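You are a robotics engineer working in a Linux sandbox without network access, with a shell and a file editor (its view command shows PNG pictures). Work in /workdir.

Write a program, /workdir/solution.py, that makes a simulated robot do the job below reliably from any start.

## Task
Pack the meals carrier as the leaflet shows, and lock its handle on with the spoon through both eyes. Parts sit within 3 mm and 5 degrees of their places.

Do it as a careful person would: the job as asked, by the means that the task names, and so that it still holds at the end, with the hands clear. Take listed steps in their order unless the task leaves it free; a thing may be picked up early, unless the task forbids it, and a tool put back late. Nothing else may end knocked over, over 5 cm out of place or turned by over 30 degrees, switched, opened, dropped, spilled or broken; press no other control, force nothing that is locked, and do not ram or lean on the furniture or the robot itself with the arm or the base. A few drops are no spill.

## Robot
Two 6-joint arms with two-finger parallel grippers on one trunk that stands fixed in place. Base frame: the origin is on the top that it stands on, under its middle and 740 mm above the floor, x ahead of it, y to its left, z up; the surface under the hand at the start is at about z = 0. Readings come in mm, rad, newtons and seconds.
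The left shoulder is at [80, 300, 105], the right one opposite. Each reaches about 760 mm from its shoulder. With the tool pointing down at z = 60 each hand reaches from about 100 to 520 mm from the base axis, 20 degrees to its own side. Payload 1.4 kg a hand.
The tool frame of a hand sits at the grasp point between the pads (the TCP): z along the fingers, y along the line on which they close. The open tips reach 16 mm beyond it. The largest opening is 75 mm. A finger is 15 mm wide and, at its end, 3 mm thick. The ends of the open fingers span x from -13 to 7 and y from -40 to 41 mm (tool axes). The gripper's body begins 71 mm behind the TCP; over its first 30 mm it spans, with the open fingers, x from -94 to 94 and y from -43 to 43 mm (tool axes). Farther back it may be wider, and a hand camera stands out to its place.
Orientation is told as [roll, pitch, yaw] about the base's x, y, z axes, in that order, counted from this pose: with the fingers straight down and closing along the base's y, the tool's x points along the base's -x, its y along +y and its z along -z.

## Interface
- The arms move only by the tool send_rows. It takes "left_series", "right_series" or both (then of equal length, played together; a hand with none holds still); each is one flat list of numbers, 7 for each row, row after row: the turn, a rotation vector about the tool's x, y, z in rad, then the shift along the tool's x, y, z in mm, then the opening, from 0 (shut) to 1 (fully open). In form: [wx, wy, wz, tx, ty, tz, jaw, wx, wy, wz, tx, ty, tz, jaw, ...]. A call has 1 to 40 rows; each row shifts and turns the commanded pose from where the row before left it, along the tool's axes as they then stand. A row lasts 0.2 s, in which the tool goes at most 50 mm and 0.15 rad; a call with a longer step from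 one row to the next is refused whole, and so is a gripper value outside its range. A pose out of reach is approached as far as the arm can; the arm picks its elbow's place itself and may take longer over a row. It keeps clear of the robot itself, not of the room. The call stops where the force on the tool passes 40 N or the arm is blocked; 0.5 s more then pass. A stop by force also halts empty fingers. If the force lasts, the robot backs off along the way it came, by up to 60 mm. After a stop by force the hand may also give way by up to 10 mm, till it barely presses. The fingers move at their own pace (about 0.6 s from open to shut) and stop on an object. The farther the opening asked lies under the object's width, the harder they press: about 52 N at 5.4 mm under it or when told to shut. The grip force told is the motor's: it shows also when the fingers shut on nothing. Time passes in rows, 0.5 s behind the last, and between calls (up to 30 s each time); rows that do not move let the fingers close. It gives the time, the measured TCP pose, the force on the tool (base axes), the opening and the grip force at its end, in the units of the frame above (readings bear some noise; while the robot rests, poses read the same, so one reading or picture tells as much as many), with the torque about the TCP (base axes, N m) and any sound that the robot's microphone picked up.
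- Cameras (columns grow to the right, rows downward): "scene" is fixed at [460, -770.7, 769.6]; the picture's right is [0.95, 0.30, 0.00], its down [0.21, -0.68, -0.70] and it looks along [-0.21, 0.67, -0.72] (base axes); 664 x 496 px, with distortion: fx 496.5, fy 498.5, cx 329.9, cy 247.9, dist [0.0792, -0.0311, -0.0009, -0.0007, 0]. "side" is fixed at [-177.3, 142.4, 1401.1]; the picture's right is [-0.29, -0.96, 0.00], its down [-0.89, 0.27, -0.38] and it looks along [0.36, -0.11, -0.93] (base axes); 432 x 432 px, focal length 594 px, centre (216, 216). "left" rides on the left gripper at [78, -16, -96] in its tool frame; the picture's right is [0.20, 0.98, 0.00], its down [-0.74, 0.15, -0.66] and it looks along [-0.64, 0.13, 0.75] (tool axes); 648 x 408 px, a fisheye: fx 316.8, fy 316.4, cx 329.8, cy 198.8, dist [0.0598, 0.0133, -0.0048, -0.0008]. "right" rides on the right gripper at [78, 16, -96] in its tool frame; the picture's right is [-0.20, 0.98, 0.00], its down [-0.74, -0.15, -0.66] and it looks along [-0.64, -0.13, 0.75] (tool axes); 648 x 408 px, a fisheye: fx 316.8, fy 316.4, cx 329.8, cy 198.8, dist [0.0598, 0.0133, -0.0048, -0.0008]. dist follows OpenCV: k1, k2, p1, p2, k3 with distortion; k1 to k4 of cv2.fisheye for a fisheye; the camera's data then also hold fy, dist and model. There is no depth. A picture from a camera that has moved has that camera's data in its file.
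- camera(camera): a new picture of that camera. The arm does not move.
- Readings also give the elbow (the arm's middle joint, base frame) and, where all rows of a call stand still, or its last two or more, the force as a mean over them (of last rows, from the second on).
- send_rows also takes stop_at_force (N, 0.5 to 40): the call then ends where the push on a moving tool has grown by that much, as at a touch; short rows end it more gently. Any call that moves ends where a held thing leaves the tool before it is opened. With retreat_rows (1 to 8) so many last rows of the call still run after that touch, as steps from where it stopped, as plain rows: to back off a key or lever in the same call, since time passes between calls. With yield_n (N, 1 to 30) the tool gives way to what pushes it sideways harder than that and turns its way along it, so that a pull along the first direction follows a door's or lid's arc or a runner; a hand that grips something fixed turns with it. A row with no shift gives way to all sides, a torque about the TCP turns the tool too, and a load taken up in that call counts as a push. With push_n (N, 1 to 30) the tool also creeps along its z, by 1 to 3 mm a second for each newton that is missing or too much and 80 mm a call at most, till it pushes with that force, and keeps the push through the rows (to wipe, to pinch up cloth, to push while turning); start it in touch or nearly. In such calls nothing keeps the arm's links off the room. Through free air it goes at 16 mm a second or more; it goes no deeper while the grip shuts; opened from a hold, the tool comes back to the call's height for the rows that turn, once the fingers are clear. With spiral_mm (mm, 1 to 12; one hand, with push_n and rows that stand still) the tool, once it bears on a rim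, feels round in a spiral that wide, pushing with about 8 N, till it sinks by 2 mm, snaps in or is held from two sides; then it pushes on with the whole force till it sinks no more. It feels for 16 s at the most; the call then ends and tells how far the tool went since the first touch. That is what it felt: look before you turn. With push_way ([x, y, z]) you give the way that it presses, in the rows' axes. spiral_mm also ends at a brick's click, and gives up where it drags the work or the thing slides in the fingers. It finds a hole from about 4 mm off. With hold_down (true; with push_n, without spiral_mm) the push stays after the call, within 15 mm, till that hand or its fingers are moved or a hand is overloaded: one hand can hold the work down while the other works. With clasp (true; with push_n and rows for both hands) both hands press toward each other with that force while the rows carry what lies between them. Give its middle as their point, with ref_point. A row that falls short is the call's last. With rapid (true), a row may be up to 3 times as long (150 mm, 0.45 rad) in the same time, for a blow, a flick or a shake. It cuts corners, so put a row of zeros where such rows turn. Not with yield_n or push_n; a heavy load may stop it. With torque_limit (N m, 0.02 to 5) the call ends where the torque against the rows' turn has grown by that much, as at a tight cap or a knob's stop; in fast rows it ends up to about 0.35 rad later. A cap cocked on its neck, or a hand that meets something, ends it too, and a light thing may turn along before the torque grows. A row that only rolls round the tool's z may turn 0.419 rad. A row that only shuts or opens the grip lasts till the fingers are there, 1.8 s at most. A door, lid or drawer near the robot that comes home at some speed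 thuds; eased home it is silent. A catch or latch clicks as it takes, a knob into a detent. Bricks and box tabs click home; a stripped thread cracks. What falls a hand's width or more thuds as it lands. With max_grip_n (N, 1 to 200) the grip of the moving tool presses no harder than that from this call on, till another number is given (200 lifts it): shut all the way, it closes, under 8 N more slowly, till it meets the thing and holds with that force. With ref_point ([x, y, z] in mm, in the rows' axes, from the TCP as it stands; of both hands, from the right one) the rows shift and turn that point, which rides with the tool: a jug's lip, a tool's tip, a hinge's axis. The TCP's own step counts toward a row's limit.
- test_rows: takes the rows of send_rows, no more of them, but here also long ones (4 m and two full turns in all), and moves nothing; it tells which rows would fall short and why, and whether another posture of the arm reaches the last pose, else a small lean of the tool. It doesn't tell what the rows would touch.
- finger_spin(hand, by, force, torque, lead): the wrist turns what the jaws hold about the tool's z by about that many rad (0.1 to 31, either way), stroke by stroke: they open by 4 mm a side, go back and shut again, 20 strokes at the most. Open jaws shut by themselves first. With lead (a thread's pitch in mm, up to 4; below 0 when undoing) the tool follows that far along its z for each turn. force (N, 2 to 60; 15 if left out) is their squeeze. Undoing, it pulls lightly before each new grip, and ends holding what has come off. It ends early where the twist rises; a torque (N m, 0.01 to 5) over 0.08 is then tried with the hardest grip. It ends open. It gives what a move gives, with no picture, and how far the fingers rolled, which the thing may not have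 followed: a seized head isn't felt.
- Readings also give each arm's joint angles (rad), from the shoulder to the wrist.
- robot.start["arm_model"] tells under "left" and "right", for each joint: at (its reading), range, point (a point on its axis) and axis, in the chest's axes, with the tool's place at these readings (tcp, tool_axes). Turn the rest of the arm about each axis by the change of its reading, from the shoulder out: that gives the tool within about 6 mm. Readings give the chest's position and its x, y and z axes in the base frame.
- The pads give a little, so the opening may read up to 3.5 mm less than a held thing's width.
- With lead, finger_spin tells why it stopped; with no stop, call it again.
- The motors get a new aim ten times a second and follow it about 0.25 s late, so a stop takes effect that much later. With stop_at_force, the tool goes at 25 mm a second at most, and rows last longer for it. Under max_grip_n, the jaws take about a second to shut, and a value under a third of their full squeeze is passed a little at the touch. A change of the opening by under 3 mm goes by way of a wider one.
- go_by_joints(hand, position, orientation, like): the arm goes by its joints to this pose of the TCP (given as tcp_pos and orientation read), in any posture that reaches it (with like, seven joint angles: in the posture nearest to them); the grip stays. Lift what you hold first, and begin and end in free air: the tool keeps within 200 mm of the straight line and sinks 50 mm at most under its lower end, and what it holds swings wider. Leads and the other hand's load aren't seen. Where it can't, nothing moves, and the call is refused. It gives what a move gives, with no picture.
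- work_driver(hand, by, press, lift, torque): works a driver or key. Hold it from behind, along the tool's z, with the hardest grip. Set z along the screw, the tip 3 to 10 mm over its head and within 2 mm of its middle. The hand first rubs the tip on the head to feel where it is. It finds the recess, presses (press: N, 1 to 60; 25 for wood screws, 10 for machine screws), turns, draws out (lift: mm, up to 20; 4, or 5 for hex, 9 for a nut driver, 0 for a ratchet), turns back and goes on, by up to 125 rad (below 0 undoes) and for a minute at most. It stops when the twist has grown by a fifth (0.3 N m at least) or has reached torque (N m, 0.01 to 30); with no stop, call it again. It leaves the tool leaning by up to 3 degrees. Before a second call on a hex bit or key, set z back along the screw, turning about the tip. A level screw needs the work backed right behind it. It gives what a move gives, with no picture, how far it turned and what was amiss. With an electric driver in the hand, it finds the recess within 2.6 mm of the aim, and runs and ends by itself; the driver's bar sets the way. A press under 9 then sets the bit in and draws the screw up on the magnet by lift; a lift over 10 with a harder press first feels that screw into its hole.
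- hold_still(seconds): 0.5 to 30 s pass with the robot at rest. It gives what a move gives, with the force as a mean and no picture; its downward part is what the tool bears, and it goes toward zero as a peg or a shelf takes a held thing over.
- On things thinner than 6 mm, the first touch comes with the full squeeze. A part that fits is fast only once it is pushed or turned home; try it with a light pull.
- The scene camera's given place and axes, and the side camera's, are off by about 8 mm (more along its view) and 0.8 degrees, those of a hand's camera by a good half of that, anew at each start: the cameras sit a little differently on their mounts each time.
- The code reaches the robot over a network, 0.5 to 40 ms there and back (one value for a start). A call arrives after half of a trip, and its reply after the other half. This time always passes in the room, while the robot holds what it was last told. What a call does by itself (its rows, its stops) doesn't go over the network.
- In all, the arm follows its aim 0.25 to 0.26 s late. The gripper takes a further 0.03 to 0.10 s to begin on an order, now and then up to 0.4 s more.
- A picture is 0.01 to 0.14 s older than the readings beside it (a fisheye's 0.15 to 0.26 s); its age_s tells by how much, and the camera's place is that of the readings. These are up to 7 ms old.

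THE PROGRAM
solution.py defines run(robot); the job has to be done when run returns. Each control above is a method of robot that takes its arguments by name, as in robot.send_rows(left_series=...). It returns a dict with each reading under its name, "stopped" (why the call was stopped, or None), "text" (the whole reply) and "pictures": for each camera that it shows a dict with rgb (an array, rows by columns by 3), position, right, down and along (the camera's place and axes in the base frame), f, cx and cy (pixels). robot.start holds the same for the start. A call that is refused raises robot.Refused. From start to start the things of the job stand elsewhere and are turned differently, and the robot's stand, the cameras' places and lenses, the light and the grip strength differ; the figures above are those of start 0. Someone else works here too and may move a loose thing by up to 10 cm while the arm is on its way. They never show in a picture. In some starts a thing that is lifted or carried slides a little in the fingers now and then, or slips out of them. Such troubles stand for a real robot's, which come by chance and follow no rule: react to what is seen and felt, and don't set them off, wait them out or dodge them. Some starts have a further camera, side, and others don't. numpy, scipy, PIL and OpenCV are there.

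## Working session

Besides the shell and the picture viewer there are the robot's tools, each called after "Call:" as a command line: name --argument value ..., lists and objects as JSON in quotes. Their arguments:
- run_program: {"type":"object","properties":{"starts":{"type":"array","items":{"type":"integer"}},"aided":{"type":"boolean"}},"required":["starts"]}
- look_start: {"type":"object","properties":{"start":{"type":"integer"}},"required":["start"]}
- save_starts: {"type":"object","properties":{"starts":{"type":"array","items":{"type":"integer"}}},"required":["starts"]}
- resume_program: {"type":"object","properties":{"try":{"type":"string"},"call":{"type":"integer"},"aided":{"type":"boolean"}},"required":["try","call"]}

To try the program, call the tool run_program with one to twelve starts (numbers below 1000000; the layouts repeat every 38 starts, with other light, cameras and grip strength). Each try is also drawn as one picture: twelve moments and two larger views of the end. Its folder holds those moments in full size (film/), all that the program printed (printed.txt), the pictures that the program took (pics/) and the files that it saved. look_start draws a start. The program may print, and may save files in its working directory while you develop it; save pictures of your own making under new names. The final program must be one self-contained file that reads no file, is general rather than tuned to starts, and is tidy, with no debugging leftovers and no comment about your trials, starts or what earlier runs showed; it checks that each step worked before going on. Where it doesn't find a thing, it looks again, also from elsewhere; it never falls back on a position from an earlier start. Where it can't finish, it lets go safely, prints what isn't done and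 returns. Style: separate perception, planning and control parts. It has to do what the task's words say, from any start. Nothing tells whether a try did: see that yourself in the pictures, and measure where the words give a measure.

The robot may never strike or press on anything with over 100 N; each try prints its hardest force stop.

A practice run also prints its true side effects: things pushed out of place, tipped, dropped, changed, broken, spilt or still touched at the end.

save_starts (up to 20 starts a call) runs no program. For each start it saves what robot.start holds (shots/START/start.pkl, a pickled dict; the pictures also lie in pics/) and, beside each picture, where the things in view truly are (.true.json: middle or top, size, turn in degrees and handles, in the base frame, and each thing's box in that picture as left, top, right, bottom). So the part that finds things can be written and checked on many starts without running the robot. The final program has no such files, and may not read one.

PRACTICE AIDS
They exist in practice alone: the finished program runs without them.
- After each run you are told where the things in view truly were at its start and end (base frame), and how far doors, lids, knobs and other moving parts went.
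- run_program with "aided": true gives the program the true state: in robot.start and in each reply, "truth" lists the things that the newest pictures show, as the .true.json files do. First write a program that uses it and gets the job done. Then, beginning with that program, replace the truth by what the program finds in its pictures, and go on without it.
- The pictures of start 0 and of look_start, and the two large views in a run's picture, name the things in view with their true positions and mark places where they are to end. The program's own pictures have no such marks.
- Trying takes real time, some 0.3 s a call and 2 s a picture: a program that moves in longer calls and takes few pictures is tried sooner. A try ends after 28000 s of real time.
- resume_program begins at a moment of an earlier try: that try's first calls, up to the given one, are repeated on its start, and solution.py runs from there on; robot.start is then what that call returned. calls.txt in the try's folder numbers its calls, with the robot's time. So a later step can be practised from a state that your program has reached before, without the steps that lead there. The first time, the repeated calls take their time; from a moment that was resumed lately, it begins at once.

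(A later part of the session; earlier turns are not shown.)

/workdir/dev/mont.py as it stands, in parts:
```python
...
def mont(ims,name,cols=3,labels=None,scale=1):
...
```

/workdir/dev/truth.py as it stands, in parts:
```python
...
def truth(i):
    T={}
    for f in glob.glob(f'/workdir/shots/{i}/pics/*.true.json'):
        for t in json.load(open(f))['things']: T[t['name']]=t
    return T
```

```bash
cd /workdir && cat src/30_pictures.py && cat dev/shapes0.py
```

```text
# =============================================================================
# Perception: pictures and the fit of a shape to their edges
# =============================================================================

EDGE_BINS = 12
GLOW = 0.7  # pixels by which a bright face overlaps a black one


class Picture:
    """One camera image, with its lens and its edge maps."""

    def __init__(self, data):
        self.rgb = np.ascontiguousarray(data["rgb"])
        self.height, self.width = self.rgb.shape[:2]
        self.focal = np.array([data["f"], data.get("fy", data["f"])])
        self.centre = np.array([data["cx"], data["cy"]]) - 0.5
        self.dist = data.get("dist")
        self.fisheye = data.get("model") == "fisheye"
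        axes = np.array([data["right"], data["down"], data["along"]], float).T
        left, _, right = np.linalg.svd(axes)
        self.told_pose = pose(left @ right, data["position"])
        mix = np.array([[0.33, 0.34, 0.33], [-1.0, 1.3, -0.3], [0.4, 0.3, -0.7]], np.float32)
        self.tones = cv2.transform(self.rgb.astype(np.float32), mix)
        self._distances = None

    def project(self, points):
        """Pixels of points given in the camera's axes."""
        xy, z = points[..., :2], points[..., 2:]
        if self.fisheye:
            r = np.maximum(np.linalg.norm(xy, axis=-1, keepdims=True), 1e-9)
            angle = np.minimum(np.arctan2(r, z), 1.7)
            a, (k1, k2, k3, k4) = angle**2, self.dist[:4]
            xy = xy / r * angle * (1 + a * (k1 + a * (k2 + a * (k3 + a * k4))))
        else:
            xy = np.clip(xy / np.maximum(z, 1.0), -1.2, 1.2)
            if self.dist is not None:
                k1, k2, p1, p2, k3 = self.dist
                x, y = xy[..., 0], xy[..., 1]
                a = x * x + y * y
                k = 1 + a * (k1 + a * (k2 + a * k3))
                xy = np.stack([x * k + 2 * p1 * x * y + p2 * (a + 2 * x * x),
                               y * k + 2 * p2 * x * y + p1 * (a + 2 * y * y)], -1)
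        return xy * self.focal + self.centre

    def contains(self, pixels, border=4):
        u, v = pixels[..., 0], pixels[..., 1]
        return (u > border) & (u < self.width - 1 - border) & (v > border) & (v < self.height - 1 - border)

    def sample(self, image, pixels):
        return cv2.remap(image, pixels.astype(np.float32), None, cv2.INTER_LINEAR,
                         borderMode=cv2.BORDER_REPLICATE)

    @property
    def distances(self):
        """For each edge direction, the distance of every pixel to the nearest such edge."""
        if self._distances is None:
            smooth = cv2.GaussianBlur(self.tones, (0, 0), 1.0)
            gain = 100 / (cv2.GaussianBlur(self.tones[..., 0], (0, 0), 3) + 25)
            gx, gy = cv2.Sobel(smooth, -1, 1, 0), cv2.Sobel(smooth, -1, 0, 1)
            xx, yy, xy = (gx * gx).sum(2), (gy * gy).sum(2), (gx * gy).sum(2)
            angle, size = 0.5 * np.arctan2(2 * xy, xx - yy), np.sqrt(xx + yy) * gain
            edges = cv2.Canny((size * np.cos(angle)).astype(np.int16), (size * np.sin(angle)).astype(np.int16),
                              18, 34, L2gradient=True) > 0
            self._distances = np.array([
                cv2.distanceTransform(
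                    (~(edges & (np.abs(wrap(angle - k * np.pi / EDGE_BINS, np.pi)) < 0.33))).astype(np.uint8),
                    cv2.DIST_L2, 3)
                for k in range(EDGE_BINS)])
        return self._distances

    def edge_distance(self, pixels, normals):
        bins = np.rint(np.arctan2(normals[..., 1], normals[..., 0]) / np.pi * EDGE_BINS).astype(int) % EDGE_BINS
        u = np.clip(pixels[..., 0] + 0.5, 0, self.width - 1).astype(int)
        v = np.clip(pixels[..., 1] + 0.5, 0, self.height - 1).astype(int)
        return np.where(self.contains(pixels, 0), self.distances[bins, v, u], 99.0)

    def edges_across(self, pixels, normals, spread):
        """Offset along each normal of the most likely edge, its strength and its signed contrast."""
        offsets = np.arange(-7, 7.01, 0.5)
        along = normals[:, ::-1] * (1, -1)
        grid = pixels[:, None] + offsets[:, None] * normals[:, None]
        profile = sum(self.sample(self.tones, grid + k * along[:, None]) for k in (-2, -1, 0, 1, 2)) / 5
        level = profile[..., 0]
        slope = np.linalg.norm(profile[:, 2:] - profile[:, :-2], axis=2)
        slope = (slope[:, :-2] + 2 * slope[:, 1:-1] + slope[:, 2:]) / 4
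        before, here, after = slope[:, :-2], slope[:, 1:-1], slope[:, 2:]
        peak = (here > before) & (here >= after)
        place = offsets[3:-3] + 0.25 * (after - before) / np.maximum(2 * here - before - after, 1e-6) * peak
        strength = here * 100 / (level.mean(1, keepdims=True) + 25)
        merit = np.where(peak, np.log(np.clip(strength - 2.0, 1e-3, 25)) - 0.5 * (place / spread) ** 2, -1e9)
        rows, best = np.arange(len(pixels)), merit.argmax(1)
        low, high = level[rows, best + 1], level[rows, best + 5]
        return place[rows, best], strength[rows, best] * peak[rows, best], (high - low) / (high + low + 10)


class Outline:
    """A shape's edge points as one picture shows them, with their change under a twist of the shape."""

    def __init__(self, picture, seen_pose, points, tangents):
        R, inside = seen_pose[:3, :3], apply(seen_pose, points)
        self.pixels = picture.project(inside)
        by_shift = np.stack([picture.project(inside + 0.01 * R[:, k]) - self.pixels for k in range(3)], -1) * 100
        self.flow = np.concatenate([by_shift, np.cross(points[:, None], by_shift)], -1)
        self.normals = unit(np.einsum("nij,nj->ni", by_shift, tangents))[:, ::-1] * (1, -1)
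        self.across = np.einsum("ni,nij->nj", self.normals, self.flow)


class Fit:
    """A shape matched to a picture's edges, starting from a Gaussian belief about its pose."""

    def __init__(self, picture, expected, covariance, visible_edges, rng):
        self.picture, self.expected, self.visible_edges = picture, expected, visible_edges
        values, vectors = np.linalg.eigh(covariance)
        self.root = vectors * np.sqrt(np.maximum(values, 1e-14))
        self.support, self.merit, self.count = 0.0, -np.inf, 0
        self.points, self.tangents = visible_edges(expected)
        if len(self.points) >= 16:
            for start in self._coarse_starts(rng):
                self._refine(start)

    def _pose_at(self, z):
        return self.expected @ exp_twist(self.root @ z)

    def _coarse_starts(self, rng):
        """Promising poses, in units of the belief's spread, by an annealed random search."""
        stride = max(1, len(self.points) // 90)
        points, tangents = self.points[::stride], self.tangents[::stride]

        def search(mean, root, count):
            outline = Outline(self.picture, self._pose_at(mean), points, tangents)
            flow = outline.flow @ self.root
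            reach = np.sqrt(np.mean(np.sum((flow @ root) ** 2, axis=(1, 2))))
            steps = rng.standard_normal((count, 6)) @ root.T
            pixels = outline.pixels + (steps @ flow.reshape(-1, 6).T).reshape(count, -1, 2)
            distance = self.picture.edge_distance(pixels, outline.normals)
            score = np.maximum(0, 1 - distance / np.clip(0.4 * reach, 2.5, 9)).mean(1)
            return mean + steps[np.argsort(0.004 * np.sum((mean + steps) ** 2, 1) - score)], flow, reach

        starts = [np.zeros(6)]
        if search(starts[0], np.eye(6), 1)[2] < 1.2:
            return starts
        ranked, flow, reach = search(starts[0], 1.3 * np.eye(6), 3000)
        for _ in range(3):
            mean, root = ranked[0], 0.45 * np.eye(6)
            apart = np.linalg.norm((ranked - mean) @ flow.reshape(-1, 6).T, axis=1) / np.sqrt(len(flow))
            ranked = ranked[apart > 0.4 * reach]
            for _ in range(5):
                elite, _, left = search(mean, root, 300)
                mean = elite[:12].mean(0)
                root = np.linalg.cholesky(np.cov(elite[:24].T) + 0.12 * root @ root.T)
                if left < 2.0:
                    break
            starts.append(mean)
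        return starts

    def _refine(self, z):
        """Robust Gauss-Newton steps; the result is kept if it is the best so far."""
        points, tangents = self.visible_edges(self._pose_at(z)) if z.any() else (self.points, self.tangents)
        if len(points) < 16:
            return
        glow = GLOW
        share = min(1.0, 30 / len(points)) / 0.35**2
        for spread in (2.0, 1.5, 1.1, 0.9, 0.8, 0.7):
            outline = Outline(self.picture, self._pose_at(z), points, tangents)
            offset, strength, contrast = self.picture.edges_across(outline.pixels, outline.normals, spread)
            trust = np.clip((strength - 2.0) / 5.0, 0, 1)
            weight = share * trust * np.maximum(0, 1 - ((offset + glow * contrast) / (2 * spread)) ** 2) ** 2
            # Bright faces look a little larger than they are: that glow is a seventh unknown.
            J = np.c_[outline.across @ self.root, -contrast]
            target = offset + J[:, :6] @ z
            prior = np.diag([1, 1, 1, 1, 1, 1, 6.0])
            solution = np.linalg.solve(J.T * weight @ J + prior, J.T * weight @ target + prior[6] * GLOW)
            z, glow = solution[:6], solution[6]
        residual = target - J @ solution
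        hits = np.clip(strength - 2.0, 0, 1.5) / 1.5 * np.exp(-0.5 * (residual / 0.7) ** 2)
        support = hits.sum() / max(len(points), 0.8 * len(self.points))
        merit = support - 0.004 * z @ z
        if merit > self.merit:
            J = np.c_[outline.across, -contrast]
            A, b = J.T * weight @ J, J.T * weight @ target
            A[6, 6] += prior[6, 6]
            b[6] += prior[6, 6] * GLOW
            self.information = A[:6, :6] - np.outer(A[:6, 6], A[6, :6]) / A[6, 6]
            self.pull = b[:6] - A[:6, 6] * b[6] / A[6, 6]
            self.support, self.merit, self.count = support, merit, len(points)
            self.surprise, self.pose = np.linalg.norm(z), self._pose_at(z)
            self.dbg = (points, outline, offset, residual, weight / share, contrast, glow, hits)  # DEV


def circle(r,z,n):
    a=np.arange(n)*2*np.pi/n
    return np.c_[r*np.cos(a),r*np.sin(a),np.full(n,z),-np.sin(a),np.cos(a),np.zeros(n)]
def seg(a,b,n):
    a,b=np.array(a,float),np.array(b,float);L=np.linalg.norm(b-a);m=min(.3,1.5/L)
    t=np.linspace(m,1-m,n) if n>1 else np.array([.5])
    return np.c_[a+t[:,None]*(b-a),np.tile(unit(b-a),(n,1))]
def poly(P,ns): return np.vstack([seg(P[i],P[(i+1)%len(P)],n) for i,n in enumerate(ns) if n])
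def turned(E): return np.vstack([E,E*(-1,-1,1,-1,-1,1)])
def blocked(solids,P,eye):
    D=eye-P;hit=np.zeros(len(P),bool)
    with np.errstate(all='ignore'):
      for kind,*a in solids:
        if kind=='box':
            t0,t1=(np.array(a[0])+.15-P)/D,(np.array(a[1])-.15-P)/D
            n,f=np.minimum(t0,t1).max(1),np.maximum(t0,t1).min(1)
            hit|=(n<f)&(f>0)&(n<1)
        elif kind=='disc':
            t=(a[2]-P[:,2])/D[:,2];r=np.linalg.norm(P[:,:2]+t[:,None]*D[:,:2],axis=1)
            hit|=(t>0)&(t<1)&(r>=a[0])&(r<a[1])
        else:
            A=(D[:,:2]**2).sum(1);B=(D[:,:2]*P[:,:2]).sum(1);C=(P[:,:2]**2).sum(1)-a[0]**2
            s=np.sqrt(B*B-A*C)
            for t in((-B-s)/A,(-B+s)/A):
                z=P[:,2]+t*D[:,2];hit|=(t>0)&(t<1)&(z>a[1])&(z<a[2])
    return hit
D0=dict(tR=52,tRi=49.6,tH=47,tF=4.5,fR=56,fRi=49.6,fH=8,ux0=57.5,ux1=60,uw=10,uc=211,ut=221,utw=4,ew=6.3,e0=199,e1=205,
 lR=53.5,lH=7,kR=18,kH=24,hL=70,hW=16,hT=2.5,cW=9,cL=38,s0=55.7,s1=61.7,sW=11.5,cR=24,cRi=22.8,cH=27,
 pW=5,pZ=26.5,pT=-104,pC=-92,pTw=2,bX=83,bA=21,bB=14.5,bZ=27,LW=210,Ly0=-96,Lz0=2,Ly1=92,Lz1=265)
def shapes(d):
    g=type('D',(),d);S={}
    S['tin']=(np.vstack([circle(g.tR,g.tH,72),circle(g.tRi,g.tH,72),circle(g.tR,g.tF,36)]),[('tube',g.tR-.2,g.tF,g.tH-.2),('tube',g.tRi+.2,0,g.tH-.2),('disc',0,g.tR-.2,g.tF+.2)])
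    S['cup']=(np.vstack([circle(g.cR,g.cH,40),circle(g.cRi,g.cH,40)]),[('tube',g.cR-.2,0,g.cH-.2),('disc',0,g.cR-.2,20)])
    S['lid']=(np.vstack([circle(g.lR,g.lH,80),circle(g.kR,g.kH,28)]),[('tube',g.kR-.2,0,g.kH-.2),('disc',0,g.lR-.2,g.lH-.2)])
    U=[]
    for x in(g.ux0,g.ux1):
        U+=[poly([(x,-g.uw,10),(x,-g.uw,g.uc),(x,-g.utw,g.ut),(x,g.utw,g.ut),(x,g.uw,g.uc),(x,g.uw,10)],(24,3,3,3,24,0)),poly([(x,-g.ew,g.e0),(x,g.ew,g.e0),(x,g.ew,g.e1),(x,-g.ew,g.e1)],(4,2,4,2))]
    B=[((g.ux0,-g.uw,0),(g.ux1,g.uw,g.e0)),((g.ux0,-g.uw,g.e1),(g.ux1,g.uw,g.uc)),((g.ux0,-g.uw,0),(g.ux1,-g.ew,g.uc)),((g.ux0,g.ew,0),(g.ux1,g.uw,g.uc)),((g.ux0,-g.utw,g.e1),(g.ux1,g.utw,g.ut))]
    B=[('box',a,b) for a,b in B]+[('box',(-b[0],a[1],a[2]),(-a[0],b[1],b[2])) for a,b in B]
    S['frame']=(np.vstack([circle(g.fR,g.fH,72),circle(g.fRi,g.fH,48),turned(np.vstack(U))]),B+[('disc',0,g.fR-.2,g.fH-.2)])
    z=g.hT
    S['handle']=(turned(np.vstack([poly([(g.cW,-g.cL,z),(g.cW,-g.hW,z),(g.hL,-g.hW,z),(g.hL,g.hW,z),(g.cW,g.hW,z),(g.cW,g.cL,z),(-g.cW,g.cL,z)],(5,14,8,14,5,4,0)),poly([(g.s0,-g.sW,z),(g.s1,-g.sW,z),(g.s1,g.sW,z),(g.s0,g.sW,z)],(2,5,2,5))])),
       [('box',(-g.hL,-g.hW,0),(g.hL,g.hW,z)),('box',(-9,-24,43),(9,24,61)),('box',(-3,-35,48),(3,35,56)),('box',(-3,29,0),(3,36,55)),('box',(-3,-36,0),(3,-29,55))])
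    z=g.pZ;a=np.linspace(-2.6,2.6,24)
    S['spoon']=(np.vstack([poly([(60,g.pW,z),(g.pC,g.pW,z),(g.pT,g.pTw,z),(g.pT,-g.pTw,z),(g.pC,-g.pW,z),(60,-g.pW,z)],(30,3,2,3,30,0)),np.c_[g.bX+g.bA*np.cos(a),g.bB*np.sin(a),a*0+g.bZ,unit(np.c_[-g.bA*np.sin(a),g.bB*np.cos(a),a*0])]]),[])
    S['leaflet']=(poly([(-g.LW,g.Ly0,g.Lz0),(g.LW,g.Ly0,g.Lz0),(g.LW,g.Ly1,g.Lz1),(-g.LW,g.Ly1,g.Lz1)],(50,40,50,40)),[])
    return S
```

```bash
cd /workdir && cat dev/truth.py dev/mont.py && cat solution.py | head -150
```

```text
import json,glob
def truth(i):
    T={}
    for f in glob.glob(f'/workdir/shots/{i}/pics/*.true.json'):
        for t in json.load(open(f))['things']: T[t['name']]=t
    return T
import numpy as np,cv2
def mont(ims,name,cols=3,labels=None,scale=1):
    H=max(i.shape[0] for i in ims);W=max(i.shape[1] for i in ims);out=[]
    for k,im in enumerate(ims):
        o=np.zeros((H,W,3),np.uint8);o[:im.shape[0],:im.shape[1]]=im if im.ndim==3 else im[...,None]
        if scale!=1:o=cv2.resize(o,None,fx=scale,fy=scale,interpolation=cv2.INTER_CUBIC if scale>1 else cv2.INTER_AREA)
        if labels is not None: cv2.putText(o,str(labels[k]),(4,16),0,.5,(255,255,0),1,cv2.LINE_AA)
        out.append(o)
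    while len(out)%cols: out.append(out[0]*0)
    cv2.imwrite('/workdir/dev/'+name,np.vstack([np.hstack(out[k:k+cols]) for k in range(0,len(out),cols)])[...,::-1])
import numpy as np
from scipy.spatial.transform import Rotation
SIGN={'left':1,'right':-1}
DOWN=np.diag([-1.,1.,-1.])
def rot(v): return Rotation.from_rotvec(v).as_matrix()
def rotvec(R): return Rotation.from_matrix(R).as_rotvec()
def pose(R=np.eye(3),p=(0,0,0)):
    T=np.eye(4);T[:3,:3]=R;T[:3,3]=p;return T
def inv(T): return pose(T[:3,:3].T,-T[:3,:3].T@T[:3,3])
def app(T,X): return np.asarray(X)@T[:3,:3].T+T[:3,3]
def Rx(a): c,s=np.cos(a),np.sin(a);return np.array([[1,0,0],[0,c,-s],[0,s,c]])
def Ry(a): c,s=np.cos(a),np.sin(a);return np.array([[c,0,s],[0,1,0],[-s,0,c]])
def Rz(a): c,s=np.cos(a),np.sin(a);return np.array([[c,-s,0],[s,c,0],[0,0,1]])
LO=np.array([-2.583,-1.536,0.035,-1.536,0.035,-2.059]);HI=np.array([3.019,2.059,3.054,1.536,3.107,2.059])
def links(h,q):
    s=SIGN[h]
    T0=pose(Rz(-s*q[0]),(60,300*s,105))
    T1=T0@pose(Ry(q[1]),(20,0,0))
    T2=T1@pose(Ry(q[2]),(0,0,264))
    T3=T2@pose(Ry(q[3]),(-60,0,245))
    T4=T3@pose(Rx(-s*(q[4]-np.pi/2)),(0,0,74))
    T5=T4@pose(Rz(-s*q[5]))
    return [T0,T1,T2,T3,T4,T5,T5@pose(p=(44,0,166.3))]
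def fk(h,q): return links(h,q)[-1]
def ik(h,T,margin=0.03):
    s=SIGN[h]
    W=app(T,(-44,0,-166.3))-(60,300*s,105)
    a=np.arctan2(W[1],W[0]);R=Rz(-a)@T[:3,:3];z=R[:,2]
    b=-np.arcsin(np.clip(z[1],-1,1));p=np.arctan2(z[0],z[2])%(2*np.pi)
    M=Rx(-b)@Ry(-p)@R;c=np.arctan2(M[1,0],M[0,0])
    r=np.hypot(W[0],W[1])-20-74*np.sin(p);zz=W[2]-74*np.cos(p)
    L=np.hypot(60,245);k=(r*r+zz*zz-264**2-L*L)/(2*264*L)
    if abs(k)>0.985: return None
    e=np.arccos(k);q1=np.arctan2(r,zz)-np.arctan2(L*np.sin(e),264+L*k);q2=e+np.arctan2(60,245)
    q=np.array([-s*a,q1,q2,p-q1-q2,np.pi/2-s*b,-s*c])
    return q if (q>LO+margin).all() and (q<HI-margin).all() else None
def read_pose(r,h): return pose(Rotation.from_euler('xyz',r[h+'_orientation']).as_matrix()@DOWN,r[h+'_tcp_pos'])
def read_q(r,h): return np.delete(np.array(r[h+'_joint angles']),2)
def cam_pose(p):
    R=np.array([p['right'],p['down'],p['along']]).T;U,_,V=np.linalg.svd(R);return pose(U@V,p['position'])
import pickle,time
CAM={h:pose(np.array([[0.203*s,0.9792,0],[-0.7386,0.1531*s,-0.6565],[-0.6428,0.1331*s,0.7544]]).T,(78.2,-16.2*s,-96.7)) for h,s in SIGN.items()}
def spheres(h,q):
    L=links(h,q);s=SIGN[h]
    H=[(0,y,z,r) for y in(-35,0,35) for z,r in((5,12),)]+[(-20,y,-35,25) for y in(-30,30)]+[(x,y,-85,25) for x in(-70,-20) for y in(-30,30)]+[(-44,0,z,38) for z in(-120,-160,-200,-240)]+[(-90,0,-166,35),(78,-16*s,-100,22),(45,-10*s,-115,14),(15,-5*s,-125,14)]
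    H=np.array(H,float)
    A=[app(L[1],(0,0,z)) for z in (60,130,200,264)]+[app(L[2],(-60,0,z)) for z in (40,110,180,245)]
    return np.vstack([app(L[-1],H[:,:3]),A]),np.r_[H[:,3],[42]*8]
def clearance(h,q,W,qo):
    P,r=spheres(h,q);d=[P[:,2]-r]
    for t in W:
        c=np.array(t['centre']);l=(P-c)@Rz(np.radians(t['yaw']));e=np.abs(l)-np.array(t['size'])/2
        sd=np.linalg.norm(np.maximum(e,0),axis=1)+np.minimum(e.max(1),0)
        if t['name']=='leaflet': sd=np.maximum(sd,(-l[:,1]*265+l[:,2]*193)/328)
        d.append(sd-r)
    d.append(np.hypot(P[:,0],P[:,1])-50-r)
    Po,ro=spheres('left' if h=='right' else 'right',qo)
    d.append((np.linalg.norm(P[:,None]-Po,axis=2)-ro).min(1)-r-15)
    return np.min(d)
HOME=np.array([0,-0.3,1.3,1.3,np.pi/2,0])
class Arm:
    def __init__(s,robot,h):
        s.robot=robot;s.h=h;s.r=robot.start;s.cmd=read_pose(s.r,h);s.q=read_q(s.r,h);s.jaw=1
    def rows(s,Ts):
        out=[]
        for T in Ts:
            D=inv(s.cmd)@T;out.append([*rotvec(D[:3,:3]),*D[:3,3],s.jaw]);s.cmd=T
        return out
    def send(s,Ts,**k):
        rows=s.rows(Ts)
        for i in range(0,len(rows),40):
            s.r=s.robot.send_rows(**{s.h+'_series':[float(x) for r in rows[i:i+40] for x in r]},**k)
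            if s.r['stopped']: print('STOP',s.r['stopped']);break
        return s.r
    def goq(s,qs):
        Ts=[]
        for q in qs:
            F=[fk(s.h,s.q+(q-s.q)*t) for t in np.linspace(0,1,21)]
            n=int(max(max(np.linalg.norm(a[:3,3]-b[:3,3])/45,np.linalg.norm(rotvec(a[:3,:3].T@b[:3,:3]))/.14) for a,b in zip(F,F[1:]))*20)+1
            Ts+=[fk(s.h,s.q+(q-s.q)*t) for t in np.linspace(0,1,n+1)[1:]];s.q=q
        return s.send(Ts+[Ts[-1]]*4)
def free(h,a,b,W,qo,m=15): return all(clearance(h,a+(b-a)*t,W,qo)>m for t in np.linspace(0,1,int(np.abs(a-b).max()/.06)+2)[1:])
def path(h,a,b,W,qo,rng):
    if free(h,a,b,W,qo): return [b]
    for k in range(60):
        v=np.clip((a+b)/4+HOME/2+rng.normal(size=6)*.3,LO+.1,HI-.1)
        if clearance(h,v,W,qo)>20 and free(h,a,v,W,qo) and free(h,v,b,W,qo): return [v,b]
def view(h,X,d,el,W,qo,rng,az=(-np.pi,np.pi)):
    for k in range(3000):
        a=rng.uniform(*az);e=np.radians(rng.uniform(*el));z=-np.array([np.cos(a)*np.cos(e),np.sin(a)*np.cos(e),np.sin(e)])
        x=np.cross(z,rng.normal(size=3));x/=np.linalg.norm(x)
        C=pose(np.array([x,np.cross(z,x),z]).T@Rx(-0.25),X-z*rng.uniform(*d))
        q=ik(h,C@inv(CAM[h]),.08)
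        if q is not None and abs(q[4]-1.57)<1.2 and np.hypot(*(links(h,q)[4][:2,3]-(60,300*SIGN[h])))>120 and abs(q[0])<1.7 and clearance(h,q,W,qo)>22: return q
def run(robot):
    W=robot.start['truth'];T={t['name']:t for t in W};rng=np.random.default_rng(0)
    A={h:Arm(robot,h) for h in SIGN};log=[]
    def sync(h,q):
        F=fk(h,q);A[h].cmd=F;A[h].q=q
        A[h].r=robot.go_by_joints(hand=h,position=list(F[:3,3]),orientation=list(Rotation.from_matrix(F[:3,:3]@DOWN).as_euler('xyz')))
    for h in A: A[h].goq([HOME]);sync(h,HOME)
    def shot(c,tag,r):
        o=robot.camera(camera=c);p=o['pictures'][c]
        for t in o['truth']: T[t['name']]=t
        W[:]=T.values()
        log.append(dict(cam=c,tag=tag,pic=p,truth=list(W),r={k:v for k,v in r.items() if k not in('text','truth')},qc={h:A[h].q for h in A}))
    def look(h,tag,X,d,el,**k):
        o='left' if h=='right' else 'right'
        for tr in range(6):
            q=view(h,np.array(X,float),d,el,W,A[o].q,rng,**k)
            if q is None: print('noview',h,tag);return
            if clearance(h,q,W,A[o].q)<40: continue
            P=path(h,A[h].q,q,W,A[o].q,rng)
            if P:
                r=A[h].goq(P);shot(h,tag,r)
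                if np.abs(read_q(r,h)-q).max()>.04:
                    print({k:v for k,v in r.items() if k not in robot.start and 'mean' not in k});A[h].q=read_q(r,h);A[h].cmd=read_pose(r,h)
                return True
    steps=[]
    for h in A:
        q0=np.array([0.2,0.1,1.4,1.1,1.57,0]);A[h].goq([q0])
        for d,n in [((0,0,0),1)]*2+[((.05,0,0),1)]*4+[((0,0,-1),1)]*4+[((0,0,-1),4)]*4+[((0,1,0),1)]*3:
            r=A[h].send([pose(p=d)@A[h].cmd]*n);M=read_pose(r,h)
            print(d,n,np.round(M[:3,3]-A[h].cmd[:3,3],1),np.rint(1000*rotvec(M[:3,:3]@A[h].cmd[:3,:3].T)))
        A[h].q=ik(h,A[h].cmd)
        A[h].goq([HOME])
        if h=='left': break
    for h,names in(('left',['boiled rice tin','chicken curry tin','carrier handle','carrier frame']),('right',['dal tin','empty tin','pickle cup','carrier frame'])):
        o='left' if h=='right' else 'right'
        for n in names:
            for el in((65,90),(35,55)): look(h,n,T[n]['centre'],(240,340),el)
        look(h,'x',(400,520*SIGN[h]+100*SIGN[h],0),(200,240),(70,90))
        for j in(1,.6,.2,0):
            A[h].jaw=j;r=A[h].send([A[h].cmd]*6);shot(h,'jaw',r)
        A[h].jaw=1
        A[h].goq(path(h,A[h].q,HOME,W,A[o].q,rng));sync(h,HOME)
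    q=np.array([0.5,0.2,1.0,1.1,1.57,0]);A['left'].goq([q]);G=fk('left',q)
    for k in range(3):
        if look('right','hand',app(G,(-44,0,-80)),(270,310),(-15,15),az=(-2.3,-1.8)): break
    for roll,j in((0,1),(.8,1),(1.57,1),(1.57,0),(-.8,0),(-1.57,0),(-1.57,1),(-2,1)):
        q=q.copy();q[5]=roll;A['left'].jaw=j;r=A['left'].goq([q]);shot('right','hand',r)
    pickle.dump((W,log),open('log.pkl','wb'))
    A['right'].goq([HOME]);A['left'].goq([HOME])
    r=A['left'].send([pose(p=(0,0,30*k))@A['left'].cmd for k in range(1,6)]);print({k:v for k,v in r.items() if k not in robot.start},r['left_tcp_pos'],A['left'].cmd[:3,3])
```

```bash
cd /workdir && cat dev/off3.py dev/off4.py dev/t.py dev/lib0.py; ls runs/004_start5 runs/004_start5/pics | head -30; ls shots/0 shots/0/pics
```

```text
from lib0 import *
from scipy.optimize import least_squares
import sys
O=pickle.load(open('cams5.pkl','rb'))
CAM={h:pose(np.array([[0.2029*s,0.9792,0],[-0.7386,0.1531*s,-0.6565],[-0.6428,0.1332*s,0.7544]]).T,(78.2,-16.2*s,-96.7)) for h,s in SIDE.items()}
def read_pose(r,h): return pose(Rotation.from_euler('xyz',r[h+'_orientation']).as_matrix()@FINGERS_DOWN,r[h+'_tcp_pos'])
MASS=[(0.15,(0,0,0)),(1.47,(0,0,130)),(0.98,(-54,0,121)),(0.47,(0,0,60)),(0.40,(0,0,36)),(0.70,(0,0,80))]
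def tau(h,q):
    L=link_poses(h,q);J=joint_twists(h,q);t=np.zeros(6)
    for i,(m,c) in enumerate(MASS):
        p=apply(L[i],c);f=np.array([0,0,-9.81*m]);t[:i+1]+=(np.r_[f,np.cross(p,f)]@J)[:i+1]/1000
    return t
for h in HANDS:
    D=[o for o in O if o['cam']==h]
    for o in D:
        o['q']=solve_joints(h,o['told']@inverse(CAM[h]));o['t']=tau(h,o['q']);w,V=np.linalg.eigh(o['info']);o['L']=(V*np.sqrt(np.maximum(w,0))).T
    feats={'off':lambda o:np.ones(6),'tau':lambda o:o['t'],'sgn':lambda o:np.tanh(o['t']/.05),'gain':lambda o:o['q']-[0,0,1.5,0,1.57,0],'cos':lambda o:np.cos(o['q']-[0,0,1.5,0,1.57,0]),'s2':lambda o:np.sin(2*o['q']),'c2':lambda o:np.cos(2*o['q'])}
    for use in ([],['off'],['off','tau'],['off','sgn'],['off','gain'],['off','tau','sgn'],['off','tau','gain'],['off','tau','gain','sgn'],['off','tau','gain','cos'],['off','tau','gain','cos','sgn']):
        def err(x): return [log_pose(inverse(o['C'])@tool_pose(h,o['q']+sum(feats[u](o)*x[6+6*k:12+6*k]/1000 for k,u in enumerate(use)))@CAM[h]@exp_twist(x[:6]*[1,1,1,.001,.001,.001])) for o in D]
        def res(x): return np.r_[np.concatenate([o['L']@e for o,e in zip(D,err(x))]),x/30]
        s=least_squares(res,np.zeros(6+6*len(use)),loss='soft_l1',f_scale=2)
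        print(h,use,'cost %.0f'%s.cost,np.median(np.abs(err(s.x)),0)*[1,1,1,57,57,57])
        if len(use)>=4 or use==['off','tau']: print(s.x.reshape(-1,6).round(1))
from lib0 import *
from scipy.optimize import least_squares
import sys
O=pickle.load(open('cams5.pkl','rb'))
CAM={h:pose(np.array([[0.2029*s,0.9792,0],[-0.7386,0.1531*s,-0.6565],[-0.6428,0.1332*s,0.7544]]).T,(78.2,-16.2*s,-96.7)) for h,s in SIDE.items()}
def read_pose(r,h): return pose(Rotation.from_euler('xyz',r[h+'_orientation']).as_matrix()@FINGERS_DOWN,r[h+'_tcp_pos'])
MASS=[(0.15,(0,0,0)),(1.47,(0,0,130)),(0.98,(-54,0,121)),(0.47,(0,0,60)),(0.40,(0,0,36)),(0.70,(0,0,80))]
def tau(h,q):
    L=link_poses(h,q);J=joint_twists(h,q);t=np.zeros(6)
    for i,(m,c) in enumerate(MASS):
        p=apply(L[i],c);f=np.array([0,0,-9.81*m]);t[:i+1]+=(np.r_[f,np.cross(p,f)]@J)[:i+1]/1000
    return t
# linear-Gaussian evidence of error models
from scipy.optimize import minimize
data=[]
for f in sys.argv[1:] or ['cams5.pkl']:
  O=pickle.load(open(f,'rb'))
  for h in HANDS:
    D=[o for o in O if o['cam']==h];prev=np.array([0,-0.3,1.3,1.3,np.pi/2,0]);G={};y=[];N={}
    for o in D:
        q=solve_joints(h,o['told']@inverse(CAM[h]));t=tau(h,q);w,V=np.linalg.eigh(o['info']);Lw=(V*np.sqrt(np.maximum(w,0))).T
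        A=Lw@adjoint(inverse(o['told']));J=A@joint_twists(h,q);Ls=link_poses(h,q);q0=q-[0,0,1.5,0,1.57,0]
        y.append(Lw@log_pose(inverse(o['told'])@o['C']))
        B=A@adjoint(pose(p=arm_base(h)*(1,1,0)))
        g=dict(mt=Lw[:,:3],mr=Lw[:,3:]/1e3,off=J/1e3,tauA=(J*t)[:,:3]/1e3,tauW=(J*t)[:,3:]/1e3,sgn=J*np.tanh(t/.05)/1e3,gain=J*q0/1e3,h1=np.c_[J*np.cos(q0),J*np.sin(q0)]/1e3,h2=np.c_[J*np.cos(2*q0),J*np.sin(2*q0)]/1e3,dirn=J*np.sign(q-prev)/1e3,
           bt=B[:,:3],br=B[:,3:]/1e3,lt=np.hstack([A@adjoint(T)[:,:3] for T in Ls[:5]]),lr=np.hstack([A@adjoint(T)[:,3:] for T in Ls[:5]])/1e3)
        for k in g: G.setdefault(k,[]).append(g[k])
        for k,v in dict(nA=J[:,:3]/1e3,nW=J[:,3:]/1e3,nt=Lw[:,:3],meas=np.eye(6)).items(): N.setdefault(k,[]).append(v@v.T)
        prev=q
    from scipy.linalg import block_diag
    G={k:np.vstack(v) for k,v in G.items()}
    data.append((np.concatenate(y),{**{k:v@v.T for k,v in G.items()},**{k:block_diag(*v) for k,v in N.items()}},G))
keys=list(data[0][1])
def f(x):
    c=0;gr=np.zeros(len(x))
    for y,K,G in data:
        S=sum(np.exp(2*a)*K[k] for a,k in zip(x,keys));Si=np.linalg.inv(S);al=Si@y
        c+=.5*y@al+.5*np.linalg.slogdet(S)[1];M=Si-np.outer(al,al)
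        gr+=[np.exp(2*a)*np.sum(M*K[k]) for a,k in zip(x,keys)]
    return c,gr
s=minimize(f,np.zeros(len(keys)),jac=True,method='L-BFGS-B',bounds=[(-4,5)]*len(keys))
print(s.fun,' '.join('%s=%.2f'%(k,np.exp(a)) for k,a in zip(keys,s.x)))
for y,K,G in data:
    S=sum(np.exp(2*a)*K[k] for a,k in zip(s.x,keys));al=np.linalg.solve(S,y)
    print(' '.join(k+str((np.exp(2*a)*G[k].T@al).round(1)) for a,k in zip(s.x,keys) if k in G and a>-1.5 and k not in('lt','lr')))
from lib0 import *
from scipy.optimize import least_squares
import sys
O=pickle.load(open('cams5.pkl','rb'))
CAM={h:pose(np.array([[0.2029*s,0.9792,0],[-0.7386,0.1531*s,-0.6565],[-0.6428,0.1332*s,0.7544]]).T,(78.2,-16.2*s,-96.7)) for h,s in SIDE.items()}
def read_pose(r,h): return pose(Rotation.from_euler('xyz',r[h+'_orientation']).as_matrix()@FINGERS_DOWN,r[h+'_tcp_pos'])
MASS=[(0.15,(0,0,0)),(1.47,(0,0,130)),(0.98,(-54,0,121)),(0.47,(0,0,60)),(0.40,(0,0,36)),(0.70,(0,0,80))]
def tau(h,q):
    L=link_poses(h,q);J=joint_twists(h,q);t=np.zeros(6)
    for i,(m,c) in enumerate(MASS):
        p=apply(L[i],c);f=np.array([0,0,-9.81*m]);t[:i+1]+=(np.r_[f,np.cross(p,f)]@J)[:i+1]/1000
    return t
V=np.array([(12,19,-42),(9.5,9.5,-20),(8.5,6,-10),(7.5,3.5,0),(6,2,15.5),(6,0,15.5),(-2,0,15.5),(-16,0,0),(-35,1,-20),(-49,2,-34)],float)-(0,0,2.5)
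def model(V,g):
    E=poly(V,(8,4,4,5,3,4,6,6,4,0))+(0,g/2,0,0,0,0)
    return np.vstack([E,E*(1,-1,1,1,-1,1)])
D=[]
for i in range(38):
    s=pickle.load(open(f'../shots/{i}/start.pkl','rb'))
    for h in HANDS: D.append((h,Picture(s['pictures'][h]),75))
rng=np.random.default_rng(0);P=np.diag(np.r_[[3.]*3,[.0055]*3]**2)
for it in range(9):
    A=np.diag(np.tile([10,10,1e5],len(V)));b=np.zeros(V.size);E=model(V,75);X=[];sup=[];ims=[]
    dE=[(model(V+.01*np.eye(V.size)[k].reshape(-1,3),75)-E)[:,:3]*100 for k in range(V.size)]
    for h,pic,g in D:
        M=inverse(CAM[h]);H=-adjoint(CAM[h]);F=Fit(pic,M,H@P@H.T,lambda M:(E[:,:3],E[:,3:]),rng);sup.append(F.support)
        pts,o,off,res,w,con,glow,hits=F.dbg;x=log_pose(inverse(CAM[h])@inverse(F.pose));X.append(x)
        if len(ims)<2:
            im=cv2.resize(pic.rgb,None,fx=2,fy=2)
            for p,hh in zip(o.pixels,hits): cv2.circle(im,tuple(np.rint(p*2+.5).astype(int)),1,(255,255,0) if hh>.5 else (255,0,255),-1)
            ims.append(im[240:720,200:1100])
        if F.support<.5: continue
        Jv=np.array([(o.across[:,:3]*d).sum(1) for d in dE]).T;Jx=o.across@H
        off,st,con=pic.edges_across(o.pixels,o.normals,2);res=off+.8*con;w=(st>5)/(1+res**2)+1e-6
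        Si=np.linalg.inv(Jx@P@Jx.T+np.diag(.4**2/w));A+=Jv.T@Si@Jv;b+=Jv.T@Si@(res+Jx@x)
    V+=np.linalg.solve(A,b).reshape(-1,3)
print(np.sort(sup)[[0,1,2,5,38]],np.mean(X,0)*[1,1,1,1e3,1e3,1e3],np.std(X,0)*[1,1,1,1e3,1e3,1e3]);print(V.round(2).tolist());print(np.array(X)[[10,11,40,41]]*[1,1,1,1e3,1e3,1e3])
mont([im[0:240,200:750] for im in ims],'a.png',2,scale=1.5)
for f in ('src/10_geometry.py','src/30_pictures.py','dev/shapes0.py','dev/mont.py'): exec(open('/workdir/'+f).read())
import pickle,time
np.set_printoptions(precision=2,suppress=True,linewidth=170)
KIND={'carrier frame':'frame','boiled rice tin':'tin','dal tin':'tin','chicken curry tin':'tin','empty tin':'tin','pickle cup':'cup','carrier lid':'lid','carrier handle':'handle','locking spoon':'spoon','leaflet':'leaflet'}
runs/004_start5:
calls.txt
film
film.png
log.pkl
pics
printed.txt
solution.py

runs/004_start5/pics:
000_left.json
000_left.png
000_right.json
000_right.png
000_scene.json
000_scene.png
000_side.json
000_side.png
006_scene.json
006_scene.png
007_side.json
007_side.png
009_left.json
009_left.png
012_left.json
012_left.png
015_left.json
015_left.png
018_left.json
018_left.png
shots/0:
pics
start.pkl

shots/0/pics:
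000_left.json
000_left.png
000_left.true.json
000_right.json
000_right.png
000_right.true.json
000_scene.json
000_scene.png
000_scene.true.json
000_side.json
000_side.png
000_side.true.json
```

View /workdir/start0/pics/000_scene.png

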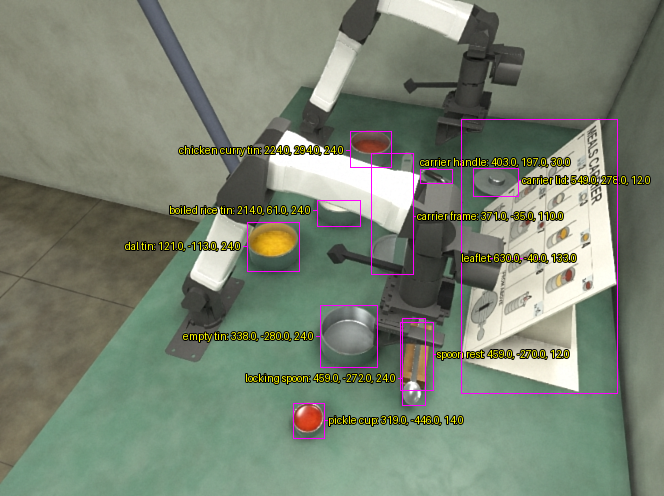

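```bash
cd /workdir/dev && export OMP_NUM_THREADS=1 OPENBLAS_NUM_THREADS=1 && cat > t.py <<'E'
from lib0 import *
W,log=pickle.load(open('../runs/004_start5/log.pkl','rb'))
print([(i,l['cam'][0],l['tag']) for i,l in enumerate(log)])
from truth import truth
for i in range(38):
    T=truth(i)
    print(i,' '.join('%s(%d,%d%s)'%(k,*T[n]['centre'][:2],(',%d'%T[n]['yaw']) if k in('F','H','S','L') else '') for k,n in (('F','carrier frame'),('r','boiled rice tin'),('d','dal tin'),('c','chicken curry tin'),('e','empty tin'),('p','pickle cup'),('l','carrier lid'),('H','carrier handle'),('S','locking spoon'),('L','leaflet')) if n in T))
E
python t.py
```

```text
[(0, 's', 'home'), (1, 's', 'home'), (2, 'l', 'boiled rice tin'), (3, 'l', 'boiled rice tin'), (4, 'l', 'boiled rice tin'), (5, 'l', 'chicken curry tin'), (6, 'l', 'chicken curry tin'), (7, 'l', 'chicken curry tin'), (8, 'l', 'carrier lid'), (9, 'l', 'carrier lid'), (10, 'l', 'carrier lid'), (11, 'l', 'carrier handle'), (12, 'l', 'carrier handle'), (13, 'l', 'carrier handle'), (14, 'l', 'carrier handle'), (15, 'l', 'carrier handle'), (16, 'l', 'carrier handle'), (17, 'l', 'base'), (18, 'l', 'base'), (19, 'l', 'top'), (20, 'l', 'top'), (21, 'l', 'top'), (22, 'l', 'top'), (23, 'l', 'leaflet'), (24, 'l', 'leaflet'), (25, 'l', 'leaflet'), (26, 'r', 'dal tin'), (27, 'r', 'dal tin'), (28, 'r', 'dal tin'), (29, 'r', 'empty tin'), (30, 'r', 'empty tin'), (31, 'r', 'empty tin'), (32, 'r', 'pickle cup'), (33, 'r', 'pickle cup'), (34, 'r', 'pickle cup'), (35, 'r', 'locking spoon'), (36, 'r', 'locking spoon'), (37, 'r', 'locking spoon'), (38, 'r', 'locking spoon'), (39, 'r', 'locking spoon'), (40, 'r', 'locking spoon'), (41, 'r', 'base'), (42, 'r', 'base'), (43, 'r', 'base'), (44, 'r', 'top'), (45, 'r', 'top'), (46, 'r', 'top'), (47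, 'r', 'top'), (48, 'r', 'leaflet'), (49, 'r', 'leaflet'), (50, 'r', 'leaflet'), (51, 'l', 'jaw'), (52, 'r', 'hand'), (53, 'r', 'hand'), (54, 'r', 'hand'), (55, 'l', 'jaw'), (56, 'r', 'hand'), (57, 'r', 'hand'), (58, 'r', 'hand'), (59, 'l', 'jaw'), (60, 'r', 'hand'), (61, 'r', 'hand'), (62, 'r', 'hand')]
0 F(371,-35,102) r(214,61) d(121,-113) c(224,294) e(338,-280) p(319,-446) l(549,278) H(403,197,65) S(459,-272,-86) L(630,-40,-90)
1 F(180,26,91) r(215,178) d(283,-133) c(337,398) e(293,-356) p(352,61) l(532,424) H(396,232,-94) S(453,-152,-99) L(631,61,-87)
2 F(273,127,-177) r(289,277) d(132,-43) c(418,299) e(293,-207) p(301,-69) l(352,544) H(441,145,-74) S(434,-180,-96) L(650,38,-88)
3 F(270,-27,-178) r(195,126) d(293,-238) c(306,336) e(274,-451) p(422,75) l(569,246) H(326,129,-93) S(455,-272,-98) L(630,-95,-99)
4 F(209,116,106) r(345,310) d(180,-63) c(258,516) e(250,-232) p(381,-313) l(560,346) H(425,115,135) S(436,-107,-127) L(642,5,-88)
5 F(282,-6,107) r(294,200) d(133,-82) c(341,361) e(207,-445) p(328,-189) l(544,354) H(431,129,-94) S(381,-324,-122) L(635,-11,-96)
6 F(281,85,-106) r(250,287) d(309,-114) c(313,464) e(164,-129) p(558,-233) l(530,460) H(443,48,-90) S(443,-221,-86) L(649,143,-95)
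7 F(172,-141,85) r(161,18) d(307,-302) c(176,197) e(251,-529) p(505,-379) l(366,224) H(428,-43,153) S(423,-408,-101) L(652,-89,-92)
8 F(233,-101,34) r(304,51) d(245,-307) c(162,96) e(274,-493) p(403,-72) l(420,239) H(428,69,-95) S(404,-346,-102) L(603,-195,-86)
9 F(284,179,-2) r(203,340) d(205,20) c(242,501) e(173,-139) p(395,34) l(433,579) H(379,364,-79) S(418,-119,-112) L(611,150,-94)
10 F(384,-160,22) r(163,65) d(214,-354) c(193,271) e(357,-551) p(250,-91) l(433,187) H(443,12,-91) S(348,-355,-87) L(608,-124,-90)
11 F(184,-12,-139) r(160,158) d(354,-59) c(280,339) e(329,-329) p(304,151) l(429,385) H(450,135,-103) S(492,-263,-85) L(652,31,-86)
12 F(271,-154,160) r(133,44) d(198,-382) c(167,187) e(287,-558) p(310,-304) l(463,223) H(351,70,42) S(409,-387,-81) L(617,-194,-95)
13 F(437,-89,92) r(248,134) d(236,-51) c(240,329) e(321,-436) p(180,-187) l(420,305) H(444,126,-97) S(459,-302,-87) L(647,-90,-96)
14 F(234,-7,157) r(229,199) d(214,-203) c(187,340) e(339,-428) p(402,40) l(336,348) H(370,171,-104) S(450,-272,-90) L(614,-49,-81)
15 F(189,194,-179) r(258,351) d(304,13) c(177,601) e(173,-140) p(415,167) l(529,478) H(386,345,-84) S(444,-65,-84) L(649,156,-99)
16 F(388,271,-89) r(234,376) d(166,93) c(161,528) e(224,-172) p(304,114) l(378,638) H(412,442,-102) S(443,-13,-83) L(644,228,-88)
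17 F(306,156,-127) r(210,336) d(317,-2) c(179,508) e(155,-88) p(439,226) l(563,560) H(376,383,-114) S(438,-30,-95) L(601,147,-91)
18 F(219,-2,32) r(224,165) d(267,-205) c(266,330) e(355,-400) p(396,-140) l(445,379) H(426,54,-136) S(486,-214,-91) L(636,-2,-90)
19 F(229,165,13) r(273,333) d(85,111) c(188,487) e(291,-9) p(395,118) l(538,494) H(411,275,-107) S(440,-122,-102) L(623,165,-99)
20 F(270,11,-15) r(297,156) d(193,-153) c(280,309) e(273,-372) p(442,19) l(434,368) H(453,147,-93) S(367,-181,-92) L(628,14,-90)
21 F(195,69,146) r(384,227) d(210,-96) c(224,415) e(297,-363) p(354,-23) l(589,360) H(394,94,-178) S(455,-176,-107) L(650,7,-95)
22 F(281,83,-43) r(256,244) d(155,-108) c(240,403) e(211,-334) p(303,-202) l(460,428) H(433,264,-69) S(441,-211,-63) L(628,6,-92)
23 F(150,-6,21) r(241,154) d(177,-197) c(254,284) e(222,-358) p(326,44) l(395,440) H(427,-73,-14) S(415,-247,-64) L(624,-98,-91)
24 F(232,-46,-71) r(285,164) d(262,-196) c(270,346) e(186,-360) p(398,-132) l(439,370) H(416,151,-79) S(384,-323,-89) L(588,-41,-90)
25 F(226,5,-133) r(209,172) d(344,-154) c(277,384) e(339,-407) p(191,-344) l(498,342) H(420,146,-117) S(452,-199,-102) L(628,-67,-98)
26 F(246,12,-177) r(235,184) d(189,-133) c(196,369) e(304,-367) p(376,-103) l(581,302) H(420,117,175) S(484,-183,-104) L(655,-14,-96)
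27 F(308,52,-94) r(146,88) d(198,-106) c(289,301) e(320,-270) p(439,27) l(473,399) H(429,149,84) S(450,-145,-90) L(629,-25,-85)
28 F(199,-30,-176) r(239,122) d(183,-181) c(258,386) e(343,-331) p(369,-155) l(475,318) H(412,47,-105) S(442,-253,-90) L(627,-108,-103)
29 F(180,-118,-163) r(134,137) d(414,-127) c(288,344) e(281,-436) p(198,-268) l(539,232) H(373,40,103) S(452,-349,-101) L(622,-110,-91)
30 F(229,-174,145) r(156,-6) d(241,-335) c(264,234) e(226,-536) p(455,-119) l(501,268) H(330,-27,2) S(431,-358,-99) L(628,-222,-89)
31 F(183,339,161) r(148,479) d(124,132) c(310,638) e(171,-60) p(345,255) l(517,579) H(386,386,-120) S(455,85,-66)
32 F(188,99,-72) r(188,274) d(186,-128) c(326,405) e(326,-365) p(623,-202) l(528,439) H(388,182,174) S(405,-168,-103) L(613,113,-92)
33 F(414,198,-93) r(282,40) d(181,-182) c(265,291) e(291,-387) p(319,-202) l(455,378) H(440,-24,-59) S(461,-282,-94) L(647,-42,-86)
34 F(185,80,-108) r(228,246) d(328,-79) c(290,428) e(151,-112) p(331,40) l(585,441) H(419,218,-74) S(380,-251,-66) L(632,127,-97)
35 F(237,7,39) r(197,180) d(219,-211) c(315,370) e(333,-434) p(390,-107) l(471,310) H(414,72,103) S(446,-280,-94) L(620,-77,-82)
36 F(370,-53,-11) r(124,130) d(147,-158) c(230,351) e(231,-308) p(185,-4) l(485,301) H(324,126,125) S(375,-333,-104) L(606,-83,-88)
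37 F(227,69,24) r(196,274) d(208,-100) c(310,458) e(313,-323) p(367,-47) l(519,411) H(449,196,-91) S(430,-204,-107) L(627,10,-82)
```

```bash
cd /workdir/dev && export OMP_NUM_THREADS=1 OPENBLAS_NUM_THREADS=1 && cat > t.py <<'E'
from lib0 import *
W,log=pickle.load(open('../runs/004_start5/log.pkl','rb'))
ids=[23,50,4,13,17,20,10,37,31]
mont([log[i]['pic']['rgb'] for i in ids],'a.png',3,ids)
E
python t.py
```

```text
(no output)
```

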